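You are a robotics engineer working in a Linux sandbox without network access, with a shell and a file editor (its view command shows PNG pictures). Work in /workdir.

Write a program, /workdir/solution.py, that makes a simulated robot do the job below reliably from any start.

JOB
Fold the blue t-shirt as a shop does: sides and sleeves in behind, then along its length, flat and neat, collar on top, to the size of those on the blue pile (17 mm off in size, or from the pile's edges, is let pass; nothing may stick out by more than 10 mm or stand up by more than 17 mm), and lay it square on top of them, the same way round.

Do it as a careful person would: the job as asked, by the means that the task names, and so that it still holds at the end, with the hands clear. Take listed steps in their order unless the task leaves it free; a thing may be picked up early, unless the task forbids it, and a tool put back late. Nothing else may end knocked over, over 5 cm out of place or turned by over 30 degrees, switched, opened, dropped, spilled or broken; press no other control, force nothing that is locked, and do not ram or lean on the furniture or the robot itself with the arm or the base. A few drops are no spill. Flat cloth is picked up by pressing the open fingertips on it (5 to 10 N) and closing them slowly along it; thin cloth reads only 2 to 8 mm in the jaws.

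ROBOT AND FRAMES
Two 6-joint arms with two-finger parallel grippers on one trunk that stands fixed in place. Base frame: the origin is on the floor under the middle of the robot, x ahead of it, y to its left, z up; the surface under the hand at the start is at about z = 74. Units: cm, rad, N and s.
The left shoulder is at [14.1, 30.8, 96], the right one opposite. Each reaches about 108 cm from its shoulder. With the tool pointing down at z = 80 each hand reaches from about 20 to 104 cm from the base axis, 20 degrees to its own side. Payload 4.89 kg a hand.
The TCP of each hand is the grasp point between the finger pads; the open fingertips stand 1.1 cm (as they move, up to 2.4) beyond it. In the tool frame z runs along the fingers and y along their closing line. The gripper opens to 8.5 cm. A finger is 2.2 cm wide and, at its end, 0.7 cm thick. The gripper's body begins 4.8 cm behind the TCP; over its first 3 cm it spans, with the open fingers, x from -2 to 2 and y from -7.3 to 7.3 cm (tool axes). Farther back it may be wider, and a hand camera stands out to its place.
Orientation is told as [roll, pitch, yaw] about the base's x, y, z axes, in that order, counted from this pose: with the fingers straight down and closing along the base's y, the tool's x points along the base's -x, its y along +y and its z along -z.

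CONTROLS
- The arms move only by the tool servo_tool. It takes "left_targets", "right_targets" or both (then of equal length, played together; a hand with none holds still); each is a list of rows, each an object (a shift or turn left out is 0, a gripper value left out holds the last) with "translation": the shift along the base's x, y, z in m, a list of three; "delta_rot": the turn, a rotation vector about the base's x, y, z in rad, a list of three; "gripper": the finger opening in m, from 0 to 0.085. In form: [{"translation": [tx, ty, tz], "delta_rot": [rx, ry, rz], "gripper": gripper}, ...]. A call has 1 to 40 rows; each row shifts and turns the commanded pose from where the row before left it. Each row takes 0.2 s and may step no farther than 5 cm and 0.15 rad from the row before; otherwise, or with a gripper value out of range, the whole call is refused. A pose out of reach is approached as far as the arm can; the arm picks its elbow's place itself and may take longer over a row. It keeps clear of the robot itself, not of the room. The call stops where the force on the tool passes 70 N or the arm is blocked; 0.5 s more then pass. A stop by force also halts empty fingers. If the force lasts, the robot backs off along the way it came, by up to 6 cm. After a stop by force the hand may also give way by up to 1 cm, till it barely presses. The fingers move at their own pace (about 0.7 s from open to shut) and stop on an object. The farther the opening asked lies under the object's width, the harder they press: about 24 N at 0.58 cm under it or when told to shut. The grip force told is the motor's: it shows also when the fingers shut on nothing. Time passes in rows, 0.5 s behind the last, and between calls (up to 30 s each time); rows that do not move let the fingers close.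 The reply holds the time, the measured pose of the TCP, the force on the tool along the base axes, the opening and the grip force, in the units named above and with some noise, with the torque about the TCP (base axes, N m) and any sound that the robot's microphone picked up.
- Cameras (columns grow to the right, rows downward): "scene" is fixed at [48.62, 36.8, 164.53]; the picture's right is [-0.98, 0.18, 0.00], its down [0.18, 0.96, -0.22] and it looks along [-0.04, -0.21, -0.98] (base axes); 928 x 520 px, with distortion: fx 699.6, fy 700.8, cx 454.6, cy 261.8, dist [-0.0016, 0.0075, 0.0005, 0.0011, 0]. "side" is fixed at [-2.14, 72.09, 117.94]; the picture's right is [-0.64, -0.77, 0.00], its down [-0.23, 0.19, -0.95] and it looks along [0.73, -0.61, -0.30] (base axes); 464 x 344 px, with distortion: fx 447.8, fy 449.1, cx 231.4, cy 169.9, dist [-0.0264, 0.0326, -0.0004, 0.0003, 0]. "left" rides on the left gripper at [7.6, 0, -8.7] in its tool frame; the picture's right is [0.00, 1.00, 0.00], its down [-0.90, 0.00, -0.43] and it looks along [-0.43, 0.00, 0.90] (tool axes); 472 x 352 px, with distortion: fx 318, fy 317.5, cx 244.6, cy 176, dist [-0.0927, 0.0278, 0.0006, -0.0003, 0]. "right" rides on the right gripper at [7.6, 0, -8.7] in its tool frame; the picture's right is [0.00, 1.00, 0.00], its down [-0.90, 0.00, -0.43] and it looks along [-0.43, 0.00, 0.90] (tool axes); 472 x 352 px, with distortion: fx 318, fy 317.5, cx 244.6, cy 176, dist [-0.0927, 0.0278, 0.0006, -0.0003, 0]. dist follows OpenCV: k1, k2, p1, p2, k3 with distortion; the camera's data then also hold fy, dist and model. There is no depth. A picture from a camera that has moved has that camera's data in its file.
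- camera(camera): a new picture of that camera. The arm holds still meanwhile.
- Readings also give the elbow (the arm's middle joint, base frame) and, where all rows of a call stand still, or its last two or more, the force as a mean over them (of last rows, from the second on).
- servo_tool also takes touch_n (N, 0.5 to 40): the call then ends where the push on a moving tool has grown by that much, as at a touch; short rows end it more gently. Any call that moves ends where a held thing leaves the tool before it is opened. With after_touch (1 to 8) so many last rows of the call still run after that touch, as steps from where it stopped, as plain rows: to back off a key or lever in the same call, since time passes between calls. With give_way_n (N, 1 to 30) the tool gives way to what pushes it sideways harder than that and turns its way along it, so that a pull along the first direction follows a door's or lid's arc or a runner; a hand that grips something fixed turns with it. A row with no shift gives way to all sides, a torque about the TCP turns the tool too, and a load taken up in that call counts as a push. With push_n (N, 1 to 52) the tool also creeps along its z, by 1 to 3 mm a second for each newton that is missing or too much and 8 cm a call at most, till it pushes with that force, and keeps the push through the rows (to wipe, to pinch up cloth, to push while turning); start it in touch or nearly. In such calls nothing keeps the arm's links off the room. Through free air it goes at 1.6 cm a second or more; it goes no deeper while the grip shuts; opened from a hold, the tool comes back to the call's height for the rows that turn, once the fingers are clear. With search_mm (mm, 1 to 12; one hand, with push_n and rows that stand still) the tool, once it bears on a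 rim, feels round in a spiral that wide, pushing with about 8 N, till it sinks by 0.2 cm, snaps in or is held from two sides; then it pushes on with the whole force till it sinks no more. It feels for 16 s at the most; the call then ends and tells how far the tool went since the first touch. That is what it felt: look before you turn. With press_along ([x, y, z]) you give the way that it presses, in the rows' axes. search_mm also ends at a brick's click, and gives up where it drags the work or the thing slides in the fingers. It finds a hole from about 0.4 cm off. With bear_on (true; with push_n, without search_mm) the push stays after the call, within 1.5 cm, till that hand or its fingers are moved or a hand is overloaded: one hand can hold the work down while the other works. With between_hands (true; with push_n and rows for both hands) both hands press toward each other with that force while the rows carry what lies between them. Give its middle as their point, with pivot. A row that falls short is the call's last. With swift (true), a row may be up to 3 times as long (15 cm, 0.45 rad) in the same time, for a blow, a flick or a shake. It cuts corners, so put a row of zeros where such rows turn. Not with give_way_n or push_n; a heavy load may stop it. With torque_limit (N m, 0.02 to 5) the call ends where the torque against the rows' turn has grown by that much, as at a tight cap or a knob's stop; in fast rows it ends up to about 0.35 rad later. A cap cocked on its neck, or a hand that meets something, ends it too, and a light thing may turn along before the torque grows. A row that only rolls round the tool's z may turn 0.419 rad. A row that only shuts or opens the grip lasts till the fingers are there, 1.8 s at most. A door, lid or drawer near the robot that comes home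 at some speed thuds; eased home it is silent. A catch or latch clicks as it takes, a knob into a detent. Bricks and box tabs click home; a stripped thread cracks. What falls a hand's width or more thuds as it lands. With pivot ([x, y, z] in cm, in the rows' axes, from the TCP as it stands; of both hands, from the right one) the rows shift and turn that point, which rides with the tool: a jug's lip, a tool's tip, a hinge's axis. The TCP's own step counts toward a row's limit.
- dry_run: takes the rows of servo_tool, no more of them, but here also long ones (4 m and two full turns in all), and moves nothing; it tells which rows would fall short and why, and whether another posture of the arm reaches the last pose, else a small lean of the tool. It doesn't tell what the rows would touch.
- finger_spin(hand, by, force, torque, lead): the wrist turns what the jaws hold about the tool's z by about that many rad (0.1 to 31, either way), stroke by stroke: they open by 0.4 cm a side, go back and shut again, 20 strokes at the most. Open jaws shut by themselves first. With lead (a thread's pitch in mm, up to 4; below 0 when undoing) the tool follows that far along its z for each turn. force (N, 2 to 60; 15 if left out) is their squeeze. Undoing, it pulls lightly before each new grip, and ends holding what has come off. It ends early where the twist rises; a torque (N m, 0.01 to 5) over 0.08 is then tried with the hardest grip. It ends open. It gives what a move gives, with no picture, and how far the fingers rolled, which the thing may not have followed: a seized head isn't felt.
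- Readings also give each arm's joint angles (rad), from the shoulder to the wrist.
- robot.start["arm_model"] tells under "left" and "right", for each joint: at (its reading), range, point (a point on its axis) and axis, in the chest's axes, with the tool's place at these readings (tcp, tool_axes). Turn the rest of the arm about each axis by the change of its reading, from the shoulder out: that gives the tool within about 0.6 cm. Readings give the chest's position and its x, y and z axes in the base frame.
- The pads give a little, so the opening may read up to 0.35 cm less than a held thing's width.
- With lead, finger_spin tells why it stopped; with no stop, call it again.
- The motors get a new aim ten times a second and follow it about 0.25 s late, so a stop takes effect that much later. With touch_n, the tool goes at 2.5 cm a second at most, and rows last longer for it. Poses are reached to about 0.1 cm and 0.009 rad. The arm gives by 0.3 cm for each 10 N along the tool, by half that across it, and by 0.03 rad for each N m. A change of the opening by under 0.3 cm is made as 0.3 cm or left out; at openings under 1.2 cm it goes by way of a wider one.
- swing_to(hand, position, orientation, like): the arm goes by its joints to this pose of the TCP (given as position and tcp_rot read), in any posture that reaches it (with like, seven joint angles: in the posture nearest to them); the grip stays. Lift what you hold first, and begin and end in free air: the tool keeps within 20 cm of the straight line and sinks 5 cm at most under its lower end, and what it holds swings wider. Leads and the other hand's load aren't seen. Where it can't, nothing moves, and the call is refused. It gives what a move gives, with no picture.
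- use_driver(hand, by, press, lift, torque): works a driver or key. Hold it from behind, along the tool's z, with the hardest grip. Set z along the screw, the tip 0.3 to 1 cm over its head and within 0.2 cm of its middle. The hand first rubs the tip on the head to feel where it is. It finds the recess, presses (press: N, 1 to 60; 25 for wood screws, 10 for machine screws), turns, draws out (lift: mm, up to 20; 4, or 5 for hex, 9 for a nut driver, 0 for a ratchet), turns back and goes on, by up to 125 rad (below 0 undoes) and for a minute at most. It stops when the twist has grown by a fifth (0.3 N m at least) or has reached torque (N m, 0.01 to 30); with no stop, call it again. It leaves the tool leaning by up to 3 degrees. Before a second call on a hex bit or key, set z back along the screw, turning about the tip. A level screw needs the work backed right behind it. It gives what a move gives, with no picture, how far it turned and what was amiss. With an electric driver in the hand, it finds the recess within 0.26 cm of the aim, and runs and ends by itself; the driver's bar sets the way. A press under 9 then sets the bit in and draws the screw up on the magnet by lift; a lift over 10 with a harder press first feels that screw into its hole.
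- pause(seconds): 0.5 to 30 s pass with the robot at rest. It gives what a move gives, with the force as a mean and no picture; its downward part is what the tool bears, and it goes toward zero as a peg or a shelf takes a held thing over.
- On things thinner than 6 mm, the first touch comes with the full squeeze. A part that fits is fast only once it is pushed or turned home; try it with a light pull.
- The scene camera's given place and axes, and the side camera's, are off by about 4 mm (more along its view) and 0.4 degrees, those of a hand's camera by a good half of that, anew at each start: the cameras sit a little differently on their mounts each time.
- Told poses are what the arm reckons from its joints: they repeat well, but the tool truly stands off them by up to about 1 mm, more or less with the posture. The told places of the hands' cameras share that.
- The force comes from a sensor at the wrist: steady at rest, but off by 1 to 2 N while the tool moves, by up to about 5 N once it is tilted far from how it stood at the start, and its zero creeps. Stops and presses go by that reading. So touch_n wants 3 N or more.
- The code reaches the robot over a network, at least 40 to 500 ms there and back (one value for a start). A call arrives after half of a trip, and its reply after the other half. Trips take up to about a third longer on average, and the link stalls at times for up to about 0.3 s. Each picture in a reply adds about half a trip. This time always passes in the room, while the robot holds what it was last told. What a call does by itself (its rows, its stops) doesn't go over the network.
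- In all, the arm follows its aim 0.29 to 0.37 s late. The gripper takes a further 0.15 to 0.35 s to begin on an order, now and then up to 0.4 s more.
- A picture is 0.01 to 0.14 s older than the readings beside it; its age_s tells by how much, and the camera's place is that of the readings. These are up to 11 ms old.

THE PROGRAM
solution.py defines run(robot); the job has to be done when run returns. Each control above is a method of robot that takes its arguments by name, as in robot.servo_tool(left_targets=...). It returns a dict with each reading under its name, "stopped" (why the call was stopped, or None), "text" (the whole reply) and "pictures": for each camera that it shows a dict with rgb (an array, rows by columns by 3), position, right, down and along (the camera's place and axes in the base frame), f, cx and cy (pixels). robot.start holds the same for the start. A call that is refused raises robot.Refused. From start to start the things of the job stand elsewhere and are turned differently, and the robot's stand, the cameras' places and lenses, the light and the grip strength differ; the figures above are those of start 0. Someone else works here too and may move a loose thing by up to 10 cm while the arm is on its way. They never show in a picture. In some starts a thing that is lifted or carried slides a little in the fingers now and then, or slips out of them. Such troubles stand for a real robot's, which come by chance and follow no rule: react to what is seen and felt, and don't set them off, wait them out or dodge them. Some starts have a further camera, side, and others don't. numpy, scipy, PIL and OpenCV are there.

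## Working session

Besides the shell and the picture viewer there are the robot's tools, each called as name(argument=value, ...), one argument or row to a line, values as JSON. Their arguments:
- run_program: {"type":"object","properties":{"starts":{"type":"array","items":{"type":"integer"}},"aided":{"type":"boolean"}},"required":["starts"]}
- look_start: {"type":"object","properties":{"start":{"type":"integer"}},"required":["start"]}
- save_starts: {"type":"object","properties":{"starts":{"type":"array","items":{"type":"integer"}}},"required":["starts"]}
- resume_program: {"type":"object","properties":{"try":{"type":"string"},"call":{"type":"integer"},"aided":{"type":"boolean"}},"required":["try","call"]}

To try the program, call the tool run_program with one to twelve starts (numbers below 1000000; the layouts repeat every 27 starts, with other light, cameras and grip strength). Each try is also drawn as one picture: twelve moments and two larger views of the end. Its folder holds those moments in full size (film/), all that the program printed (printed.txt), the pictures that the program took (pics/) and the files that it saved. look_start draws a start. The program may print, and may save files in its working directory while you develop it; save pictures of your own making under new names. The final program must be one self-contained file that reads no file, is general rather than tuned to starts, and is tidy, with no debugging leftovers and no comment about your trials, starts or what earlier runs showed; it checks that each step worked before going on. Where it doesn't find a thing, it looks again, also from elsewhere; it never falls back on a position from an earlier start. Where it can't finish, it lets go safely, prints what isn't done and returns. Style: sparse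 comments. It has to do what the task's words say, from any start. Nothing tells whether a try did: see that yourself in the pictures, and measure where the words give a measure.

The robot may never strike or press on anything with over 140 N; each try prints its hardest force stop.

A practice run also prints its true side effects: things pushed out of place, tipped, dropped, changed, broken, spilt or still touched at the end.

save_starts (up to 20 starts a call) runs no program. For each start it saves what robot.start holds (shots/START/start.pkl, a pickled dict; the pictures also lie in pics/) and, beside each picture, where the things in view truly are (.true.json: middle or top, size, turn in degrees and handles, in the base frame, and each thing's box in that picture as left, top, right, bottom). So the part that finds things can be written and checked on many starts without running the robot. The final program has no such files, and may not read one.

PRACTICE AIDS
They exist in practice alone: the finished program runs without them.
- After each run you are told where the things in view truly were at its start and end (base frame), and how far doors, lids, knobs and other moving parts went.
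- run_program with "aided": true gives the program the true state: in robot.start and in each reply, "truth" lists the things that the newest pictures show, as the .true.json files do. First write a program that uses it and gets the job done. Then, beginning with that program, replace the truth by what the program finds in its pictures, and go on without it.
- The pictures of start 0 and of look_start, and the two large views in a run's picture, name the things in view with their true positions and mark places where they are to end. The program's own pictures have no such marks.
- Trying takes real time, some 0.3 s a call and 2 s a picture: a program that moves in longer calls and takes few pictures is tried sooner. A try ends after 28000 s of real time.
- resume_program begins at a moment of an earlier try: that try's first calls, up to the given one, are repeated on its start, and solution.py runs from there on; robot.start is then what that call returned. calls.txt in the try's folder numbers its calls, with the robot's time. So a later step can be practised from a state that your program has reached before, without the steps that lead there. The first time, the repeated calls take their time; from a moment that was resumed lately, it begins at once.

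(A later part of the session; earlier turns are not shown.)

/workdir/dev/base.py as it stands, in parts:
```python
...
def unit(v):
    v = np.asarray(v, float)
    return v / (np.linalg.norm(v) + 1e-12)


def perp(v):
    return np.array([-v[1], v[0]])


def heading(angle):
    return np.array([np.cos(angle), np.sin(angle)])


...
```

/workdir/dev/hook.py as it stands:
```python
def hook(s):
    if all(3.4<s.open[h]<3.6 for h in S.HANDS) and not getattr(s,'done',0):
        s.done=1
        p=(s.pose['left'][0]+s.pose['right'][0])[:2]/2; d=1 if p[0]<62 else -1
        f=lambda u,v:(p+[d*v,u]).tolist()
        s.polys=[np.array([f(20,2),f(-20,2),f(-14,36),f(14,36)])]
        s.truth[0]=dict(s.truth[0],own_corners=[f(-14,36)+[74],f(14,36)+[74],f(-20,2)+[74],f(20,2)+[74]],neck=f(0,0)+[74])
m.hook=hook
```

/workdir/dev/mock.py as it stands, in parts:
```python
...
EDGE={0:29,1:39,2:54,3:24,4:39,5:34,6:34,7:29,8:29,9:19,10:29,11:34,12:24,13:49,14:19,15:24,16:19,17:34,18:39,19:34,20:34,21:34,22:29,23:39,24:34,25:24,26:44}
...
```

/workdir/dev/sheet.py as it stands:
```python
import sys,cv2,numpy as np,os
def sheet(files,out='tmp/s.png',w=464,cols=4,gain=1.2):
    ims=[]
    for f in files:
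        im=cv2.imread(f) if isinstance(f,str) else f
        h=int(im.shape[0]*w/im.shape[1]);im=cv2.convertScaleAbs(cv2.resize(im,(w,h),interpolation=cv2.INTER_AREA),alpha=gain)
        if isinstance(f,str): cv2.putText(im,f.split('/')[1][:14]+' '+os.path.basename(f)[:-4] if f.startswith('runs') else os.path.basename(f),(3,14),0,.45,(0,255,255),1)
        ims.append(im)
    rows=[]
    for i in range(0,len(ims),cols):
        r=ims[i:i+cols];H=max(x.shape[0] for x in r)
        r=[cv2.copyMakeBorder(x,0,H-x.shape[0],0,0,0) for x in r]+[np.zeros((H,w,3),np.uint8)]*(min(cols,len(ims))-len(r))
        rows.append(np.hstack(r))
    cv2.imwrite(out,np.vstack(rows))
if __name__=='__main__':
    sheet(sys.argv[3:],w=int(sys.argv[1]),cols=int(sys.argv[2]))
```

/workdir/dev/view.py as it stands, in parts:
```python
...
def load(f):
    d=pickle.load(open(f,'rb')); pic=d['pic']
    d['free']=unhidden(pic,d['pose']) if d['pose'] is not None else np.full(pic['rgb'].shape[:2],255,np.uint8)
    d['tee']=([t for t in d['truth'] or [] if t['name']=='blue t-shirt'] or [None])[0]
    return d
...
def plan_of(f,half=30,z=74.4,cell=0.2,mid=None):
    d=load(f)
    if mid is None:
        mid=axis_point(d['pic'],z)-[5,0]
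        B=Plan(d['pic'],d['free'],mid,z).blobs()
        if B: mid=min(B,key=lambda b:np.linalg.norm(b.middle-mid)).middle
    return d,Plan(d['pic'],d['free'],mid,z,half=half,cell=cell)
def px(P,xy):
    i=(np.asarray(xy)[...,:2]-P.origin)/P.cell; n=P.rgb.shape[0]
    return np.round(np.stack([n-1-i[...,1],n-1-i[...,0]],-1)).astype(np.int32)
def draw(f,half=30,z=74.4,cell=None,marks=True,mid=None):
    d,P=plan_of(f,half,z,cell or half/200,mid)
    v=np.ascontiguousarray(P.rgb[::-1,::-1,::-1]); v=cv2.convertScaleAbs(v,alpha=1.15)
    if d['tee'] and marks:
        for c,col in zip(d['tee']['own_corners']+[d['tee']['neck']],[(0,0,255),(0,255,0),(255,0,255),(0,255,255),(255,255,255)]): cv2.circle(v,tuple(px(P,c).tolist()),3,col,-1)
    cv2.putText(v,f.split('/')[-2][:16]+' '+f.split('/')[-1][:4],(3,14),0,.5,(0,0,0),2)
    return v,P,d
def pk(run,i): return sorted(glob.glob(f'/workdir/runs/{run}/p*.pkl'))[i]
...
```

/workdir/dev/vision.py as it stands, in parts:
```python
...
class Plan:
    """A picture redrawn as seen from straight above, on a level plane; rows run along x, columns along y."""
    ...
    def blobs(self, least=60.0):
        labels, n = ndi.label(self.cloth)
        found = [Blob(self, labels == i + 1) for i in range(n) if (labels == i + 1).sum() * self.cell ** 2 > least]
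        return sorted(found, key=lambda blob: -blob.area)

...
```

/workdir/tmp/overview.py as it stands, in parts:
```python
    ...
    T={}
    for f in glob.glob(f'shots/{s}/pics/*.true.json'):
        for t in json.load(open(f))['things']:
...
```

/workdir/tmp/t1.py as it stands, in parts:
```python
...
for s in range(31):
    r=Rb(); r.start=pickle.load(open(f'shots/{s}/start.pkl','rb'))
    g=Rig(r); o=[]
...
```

```bash
cd /workdir; for r in 012 013; do cut -c1-170 runs/${r}_start4/log.txt; done; python3 - <<'E'
import sys; sys.path.insert(0,'dev')
from view import *
ims=[]
for r in ('012_start4','013_start4'):
    P=sorted(glob.glob(f'runs/{r}/pics/*right.png'))
    ims+=[cv2.rotate(cv2.imread(P[k])[:,60:412],cv2.ROTATE_90_CLOCKWISE) for k in (-3,-2,-1)]+[draw(pk(r,-1),17,81.4,mid=(68,47))[0]]
sheet(ims,w=400,cols=4,gain=1.25)
E
```

```text
[   1] rect [59.27, 8.69, -1.97, 21.81, 20.18] 411.48
[   3] #1 t=139.4 n=7  ('l', [54.29, 8.87, 81.08], 8.51, [0.0, 0.1, 0.7])
[   8] #2 t=140.5 n=1  ('l', [54.23, 8.85, 76.76], 8.51, [0.0, -0.4, 1.1])
[  23] #3 t=142.2 n=6 {'touch_n': 3} ('l', [54.27, 8.84, 76.07], 8.51, [-0.1, -0.2, 2.7]) stopped in row 5 (left hand): the force on the tool changed by as much as was as
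[ 102] #4 t=147.9 n=24 {'push_n': 4.0} ('l', [92.99, 46.56, 76.0], 8.51, [-0.2, -2.2, 4.2])
[ 120] #5 t=149.2 n=2  ('l', [92.97, 46.64, 84.81], 8.51, [0.0, -1.0, 0.1])
[ 120] top (1, 0, 0)
[ 131] #6 t=154.4 n=21  ('r', [70.6, 17.64, 93.64], 8.51, [-1.7, -1.7, 0.5])
[ 137] #7 t=158.3 n=15  ('l', [87.46, 46.71, 82.08], 5.02, [0.6, -0.6, 0.4])
[ 143] #8 t=160.0 n=4  ('l', [87.52, 46.85, 77.41], 5.02, [0.1, -0.8, 0.5])
[ 163] #9 t=162.9 n=8  ('l', [89.04, 46.77, 77.07], 0.33, [-0.4, 0.0, 2.3])
[ 183] #10 t=165.7 n=9  ('l', [76.0, 47.25, 86.36], 0.33, [1.1, -0.9, -0.5])
[ 188] #11 pic right ([[92.5, 49.3, 74.7], [90.5, 40.4, 74.9], [84.9, 44.5, 74.9], [84.3, 48.4, 75.5]], [93.7, 45.1, 74.3], 0.24, 85.5)
[ 207] #12 t=168.1 n=5  ('l', [66.95, 47.56, 85.45], 0.33, [1.5, -1.2, -0.3])
[ 212] #13 pic right ([[84.3, 49.8, 74.7], [83.4, 41.5, 75.0], [78.4, 44.6, 79.2], [78.2, 48.7, 80.2]], [85.0, 45.5, 74.2], 0.24, 84.6)
[ 237] #14 t=170.3 n=5  ('l', [58.93, 47.82, 83.94], 0.33, [1.6, -1.2, 0.0])
[ 259] #15 t=173.1 n=9  ('l', [57.35, 47.87, 90.09], 4.49, [0.5, -0.3, -0.5])
[ 261] #16 pic right ([[79.0, 49.6, 79.4], [78.1, 41.4, 80.2], [71.4, 44.8, 80.7], [70.7, 48.8, 80.8]], [79.5, 45.6, 79.5], 0.28, 84.3)
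[ 270] #17 t=178.6 n=21  ('l', [72.24, 47.46, 105.18], 8.48, [-0.5, 0.3, 0.1]) ('r', [40.0, -41.9, 111.98], 8.51, [0.4, -0.4, 0.0])
[ 272] #18 pic left ([[79.0, 49.6, 79.4], [78.1, 41.4, 80.2], [71.4, 44.8, 80.7], [70.7, 48.8, 80.8]], [79.5, 45.6, 79.5], 0.28, 84.3)
[   1] rect [59.27, 8.69, -1.97, 21.81, 20.18] 411.48
[   5] #1 t=139.4 n=7  ('l', [54.29, 8.86, 81.09], 8.51, [-0.2, -0.3, 0.5])
[  16] #2 t=140.5 n=1  ('l', [54.3, 8.88, 76.73], 8.51, [0.0, -0.4, 1.1])
[  51] #3 t=142.2 n=6 {'touch_n': 3} ('l', [54.31, 8.83, 76.1], 8.51, [-0.3, 0.4, 2.3]) stopped in row 5 (left hand): the force on the tool changed by as much as was aske
[ 105] #4 t=145.7 n=13 {'push_n': 4.0} ('l', [89.89, 22.25, 76.05], 8.51, [-1.1, -0.8, 3.5])
[ 119] #5 t=147.0 n=2  ('l', [89.82, 22.28, 84.83], 8.51, [-0.2, -0.3, 0.7])
[ 119] top (-1, 0, 1)
[ 124] #6 t=150.6 n=13  ('r', [61.73, 11.3, 93.14], 8.51, [-2.2, -3.2, 2.2])
[ 128] #7 t=153.5 n=10  ('l', [85.08, 31.35, 82.1], 5.02, [1.0, -0.9, 0.4])
[ 139] #8 t=155.2 n=4  ('l', [85.11, 31.35, 77.39], 5.02, [0.6, -1.0, 0.5])
[ 181] #9 t=158.1 n=8  ('l', [86.25, 30.39, 77.12], 0.69, [-0.4, -0.2, 3.6])
[ 235] #10 t=160.6 n=8  ('l', [76.63, 39.29, 85.27], 0.63, [1.6, -0.9, 0.2])
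[ 241] #11 pic right ([[92.9, 35.8, 74.7], [91.2, 26.7, 74.9], [85.4, 30.6, 74.5], [84.5, 34.8, 74.6]], [94.1, 31.8, 74.2], 0.26, 84.4)
[ 276] #12 t=163.4 n=8  ('l', [65.04, 50.32, 85.49], 0.69, [1.7, -1.7, 0.1])
[ 281] #13 pic right ([[81.9, 42.4, 77.6], [81.0, 35.6, 75.9], [75.5, 37.8, 80.1], [74.9, 42.3, 80.8]], [81.3, 41.1, 76.6], 0.25, 84.6)
[ 310] #14 t=165.6 n=5  ('l', [59.27, 55.8, 84.09], 0.69, [1.9, -1.6, 0.5])
[ 347] #15 t=168.6 n=9  ('l', [58.17, 56.86, 90.23], 4.49, [0.6, -0.8, 0.0])
[ 349] #16 pic right ([[77.8, 47.7, 81.4], [75.7, 38.2, 81.1], [70.0, 43.1, 80.7], [69.2, 47.6, 80.7]], [78.3, 45.3, 80.8], 0.29, 84.7)
[ 359] #17 t=173.4 n=13  ('l', [72.15, 47.45, 105.11], 8.48, [-0.6, 0.5, 0.2]) ('r', [40.12, -42.12, 111.96], 8.51, [0.0, -0.5, 0.0])
[ 362] #18 pic left ([[77.8, 47.7, 81.4], [75.7, 38.2, 81.1], [70.0, 43.1, 80.7], [69.2, 47.6, 80.7]], [78.3, 45.3, 80.8], 0.29, 84.7)
```

View /workdir/tmp/s.png

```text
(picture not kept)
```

```bash
cd /workdir
python3 - <<'E'
import pickle,glob
for r in ('011','012','013'):
    for f in sorted(glob.glob(f'/workdir/runs/{r}_start4/p*.pkl')):
        d=pickle.load(open(f,'rb'))
        print(r,f[-8:],[(t['centre'],t.get('yaw'),t.get('tilt')) for t in d['truth'] if t['name'].startswith('fold') and t['centre'][2]>78.5],[(t['corners'],t['top_z']) for t in d['truth'] if not t['name'].startswith('fold')])
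E
python3 - <<'E'
import cv2,glob
P=sorted(glob.glob('/workdir/runs/012_start4/pics/*right.png'))[-1]; Q=sorted(glob.glob('/workdir/runs/013_start4/pics/*right.png'))[-1]
a=cv2.rotate(cv2.imread(P),cv2.ROTATE_90_CLOCKWISE)[140:310,0:230]
b=cv2.imread(Q); M=cv2.getRotationMatrix2D((170,90),-135,1); M[:,2]+=(115-170,85-90); b=cv2.warpAffine(b,M,(230,170))
import numpy as np
cv2.imwrite('/workdir/tmp/s.png',cv2.convertScaleAbs(cv2.resize(np.hstack([a,b]),None,fx=3.4,fy=3.4,interpolation=cv2.INTER_CUBIC),alpha=1.5))
E
```

```text
011 p002.pkl [] [([[48.8, -0.3, 75.9], [67.2, -1.8, 74.4], [69.0, 18.1, 74.5], [50.0, 19.2, 76.0]], 78.2)]
011 p011.pkl [([68.2, 47.5, 79.2], -92.0, 0)] [([[48.7, -0.1, 74.5], [67.2, -1.8, 74.4], [68.9, 18.1, 74.5], [49.7, 19.1, 76.0]], 78.3)]
011 p019.pkl [([68.2, 47.5, 79.2], -92.0, 0)] [([[67.1, 9.1, 74.6], [83.3, 0.0, 74.4], [93.2, 17.5, 74.4], [76.0, 26.3, 75.2]], 78.2)]
011 p025.pkl [([67.9, 48.0, 79.2], -91.0, 0)] [([[59.1, 30.1, 74.7], [74.9, 20.0, 74.5], [85.5, 37.0, 74.9], [69.6, 43.3, 83.2]], 83.2)]
011 p026.pkl [([67.9, 48.0, 79.2], -91.0, 0)] [([[59.1, 30.1, 74.7], [74.9, 20.0, 74.5], [85.5, 37.0, 74.9], [69.6, 43.3, 83.1]], 83.1)]
011 p028.pkl [([67.9, 48.2, 79.2], -91.0, 0)] [([[56.6, 36.8, 79.2], [72.1, 28.4, 74.3], [82.2, 43.3, 79.7], [66.5, 51.8, 83.3]], 83.3)]
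011 p029.pkl [([67.9, 48.2, 79.2], -91.0, 0)] [([[56.6, 36.9, 79.2], [72.1, 28.4, 74.3], [82.2, 43.4, 79.7], [66.5, 51.8, 83.3]], 83.3)]
011 p032.pkl [([67.9, 48.2, 79.2], -91.0, 0)] [([[53.9, 43.4, 80.8], [70.9, 34.6, 80.6], [80.3, 51.8, 81.0], [63.6, 60.3, 81.2]], 83.2)]
011 p033.pkl [([67.9, 48.2, 79.2], -91.0, 0)] [([[53.9, 43.4, 80.8], [70.9, 34.6, 80.6], [80.3, 51.8, 81.0], [63.6, 60.3, 81.2]], 83.2)]
011 p035.pkl [([67.9, 48.2, 79.2], -91.0, 0)] [([[53.9, 43.4, 80.8], [70.9, 34.6, 80.6], [80.3, 51.8, 81.0], [63.6, 60.3, 81.2]], 83.2)]
011 p042.pkl [([67.9, 48.2, 79.2], -91.0, 0)] [([[54.1, 43.3, 81.3], [71.9, 34.9, 80.0], [79.9, 52.3, 81.2], [63.4, 60.2, 81.3]], 83.2)]
012 p011.pkl [([68.2, 47.5, 79.2], -92.0, 0)] [([[74.6, 38.5, 82.8], [90.0, 35.7, 74.3], [93.1, 55.5, 74.3], [76.4, 56.9, 82.3]], 85.5)]
012 p013.pkl [([66.2, 47.7, 79.2], -93.0, 0)] [([[66.3, 38.6, 82.0], [83.2, 37.1, 75.3], [84.9, 55.6, 75.9], [68.2, 57.5, 82.7]], 84.6)]
012 p016.pkl [([66.2, 47.7, 79.2], -93.0, 0)] [([[58.6, 38.6, 81.3], [78.1, 37.4, 80.0], [80.0, 55.4, 78.8], [60.3, 57.6, 82.3]], 84.3)]
012 p018.pkl [([66.2, 47.7, 79.2], -93.0, 0)] [([[58.6, 38.6, 81.3], [78.1, 37.4, 80.0], [80.0, 55.4, 78.8], [60.3, 57.6, 82.3]], 84.3)]
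013 p011.pkl [([68.2, 47.5, 79.2], -92.0, 0)] [([[72.9, 23.5, 76.1], [91.1, 22.0, 74.4], [93.5, 41.8, 74.5], [78.4, 41.0, 81.8]], 84.4)]
013 p013.pkl [([67.9, 47.9, 79.2], -92.0, 0)] [([[62.1, 34.9, 76.6], [80.4, 31.9, 74.2], [82.6, 50.2, 79.2], [65.6, 50.9, 84.6]], 84.6)]
013 p016.pkl [([67.7, 48.0, 79.2], -92.0, 0)] [([[56.6, 38.1, 81.6], [75.1, 35.4, 78.0], [77.5, 55.8, 81.2], [59.1, 57.2, 82.2]], 84.7)]
013 p018.pkl [([67.7, 48.0, 79.2], -92.0, 0)] [([[56.6, 38.1, 81.6], [75.1, 35.4, 78.0], [77.5, 55.8, 81.2], [59.1, 57.2, 82.2]], 84.7)]
```

View /workdir/tmp/s.png

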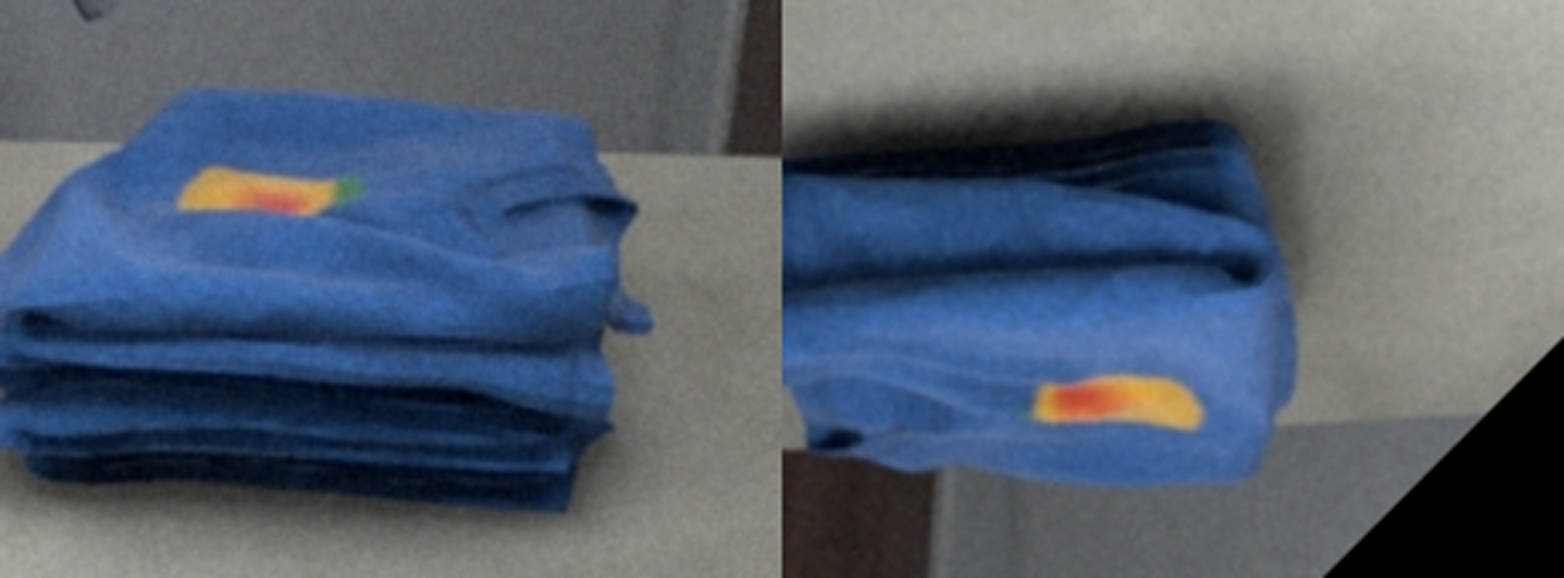

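```bash
cd /workdir && python3 - <<'E'
import sys,json,glob,pickle; sys.path.insert(0,'dev')
from view import *
from mock import EDGE
ims=[]
for s in (0,1,2,4,7,9,14,16,21,23,24,10):
    st=pickle.load(open(f'shots/{s}/start.pkl','rb'))
    T={}
    for f in glob.glob(f'shots/{s}/pics/*.true.json'):
        for t in json.load(open(f))['things']: T[(t['name'],tuple(t['centre']))]=t
    t=max([t for t in T.values() if t['name'].startswith('folded')],key=lambda t:t['centre'][2]); c=np.array(t['centre'][:2]); v=heading(np.radians(t['yaw']+90)); u=perp(v)
    mid=np.array([EDGE[s]+40,c[1]]); im=None
    for cam in ('side','right','scene','left'):
        if cam not in st['pictures']: continue
        pic=st['pictures'][cam]; P=Plan(pic,np.full(pic['rgb'].shape[:2],255,np.uint8),mid,74,half=50,cell=0.25)
        if im is None: im=np.zeros_like(P.rgb)
        im[P.seen]=P.rgb[P.seen]
    im=np.ascontiguousarray(im[::-1,::-1,::-1])
    for k in (0,30):
        cv2.polylines(im,[px(P,np.array([c+k*v+i*9.4*u+j*11*v for i,j in((1,1),(1,-1),(-1,-1),(-1,1))]))],True,(0,255,255),1)
    cv2.putText(im,str(s),(3,14),0,.5,(0,255,255),2); ims.append(im)
sheet(ims,w=400,cols=4,gain=1.1)
E
```

```text
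(no output)
```

View /workdir/tmp/s.png

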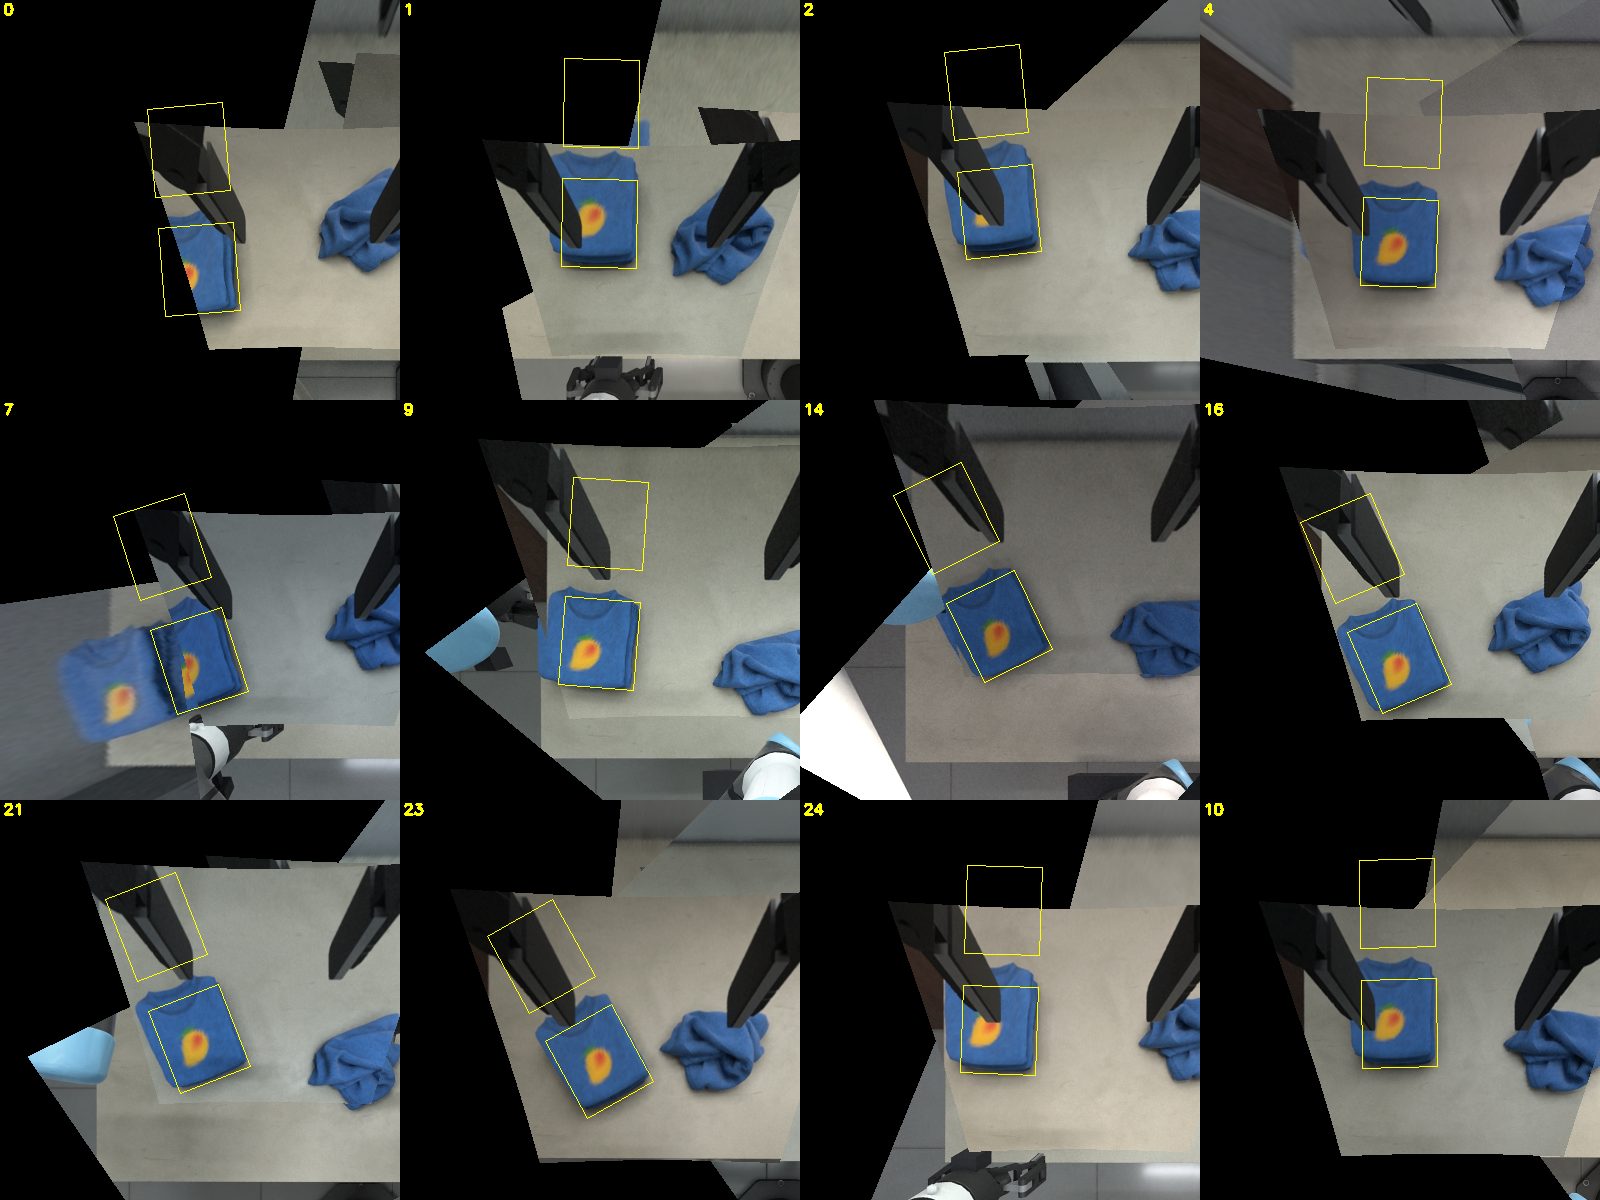

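```bash
cd /workdir && python3 - <<'E'
import sys; sys.path.insert(0,'dev')
from view import *
ims=[]
for r in (0,3,4,13,17,2,6,9,19,21):
    P=sorted(glob.glob(f'runs/006_start{r}/p*.pkl'))
    for f in P[1:]:
        d=load(f)
        try: ims.append(draw(f,33,marks=True)[0])
        except Exception as e: print(f,e)
print(len(ims))
sheet(ims[:24],w=266,cols=6,gain=1.0)
E
```

```text
27
```

View /workdir/tmp/s.png

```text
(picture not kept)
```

```bash
cd /workdir
python3 - <<'E'
import sys; sys.path.insert(0,'dev')
from view import *
for f in ('runs/006_start13/p022.pkl','runs/006_start0/p022.pkl','runs/006_start4/p022.pkl'):
    d,P=plan_of(f,33,74.3,0.1); b=P.blobs()[0]
    oc=np.array(d['tee']['own_corners'])[:,:2]; nk=np.array(d['tee']['neck'][:2])
    pts=cv2.approxPolyDP(b.outline.astype(np.float32),0.35,True)[:,0]
    o=oc[:2].mean(0); v=unit(nk-o); print(f, np.round((pts-o)@np.array([perp(v),v]).T,1).tolist())
E
```

```text
runs/006_start13/p022.pkl [[14.9, 0.7], [14.3, 0.2], [12.4, 0.1], [9.7, 0.7], [-7.4, 0.4], [-11.4, -0.9], [-14.9, -0.7], [-16.4, 24.6], [-16.8, 24.9], [-19.8, 24.2], [-20.5, 24.5], [-23.5, 31.2], [-23.2, 33.1], [-15.7, 37.5], [-8.3, 39.8], [-3.4, 43.1], [-1.2, 42.3], [4.2, 43.3], [5.7, 42.1], [13.0, 39.6], [15.9, 36.9], [19.9, 36.3], [21.4, 35.5], [22.3, 34.0], [20.0, 25.8], [19.3, 25.3], [16.1, 25.6], [15.8, 25.2]]
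runs/006_start0/p022.pkl [[13.7, -0.7], [7.1, 0.7], [1.5, 0.4], [-11.1, -1.6], [-13.5, -1.4], [-15.7, 23.0], [-16.3, 23.7], [-18.8, 22.7], [-19.4, 22.9], [-23.4, 30.2], [-22.8, 31.4], [-19.1, 34.1], [-8.9, 38.3], [-3.9, 41.3], [1.3, 41.8], [3.2, 42.5], [5.2, 41.1], [14.1, 37.6], [18.2, 34.6], [19.1, 26.4], [17.0, 23.5], [15.2, 24.3], [14.6, 23.9], [15.0, 5.1], [14.7, 1.8]]
runs/006_start4/p022.pkl [[-15.5, -0.8], [-16.7, 23.8], [-17.1, 24.5], [-19.0, 24.5], [-20.3, 25.0], [-20.1, 28.9], [-21.1, 29.9], [-20.7, 32.4], [-19.1, 34.8], [-15.0, 37.1], [-7.9, 39.4], [-5.4, 40.7], [-4.3, 42.0], [0.3, 41.2], [3.5, 42.4], [13.8, 38.2], [17.3, 36.2], [19.3, 33.5], [20.6, 27.7], [18.4, 24.0], [15.6, 24.4], [15.2, 0.4], [12.0, -0.4]]
```

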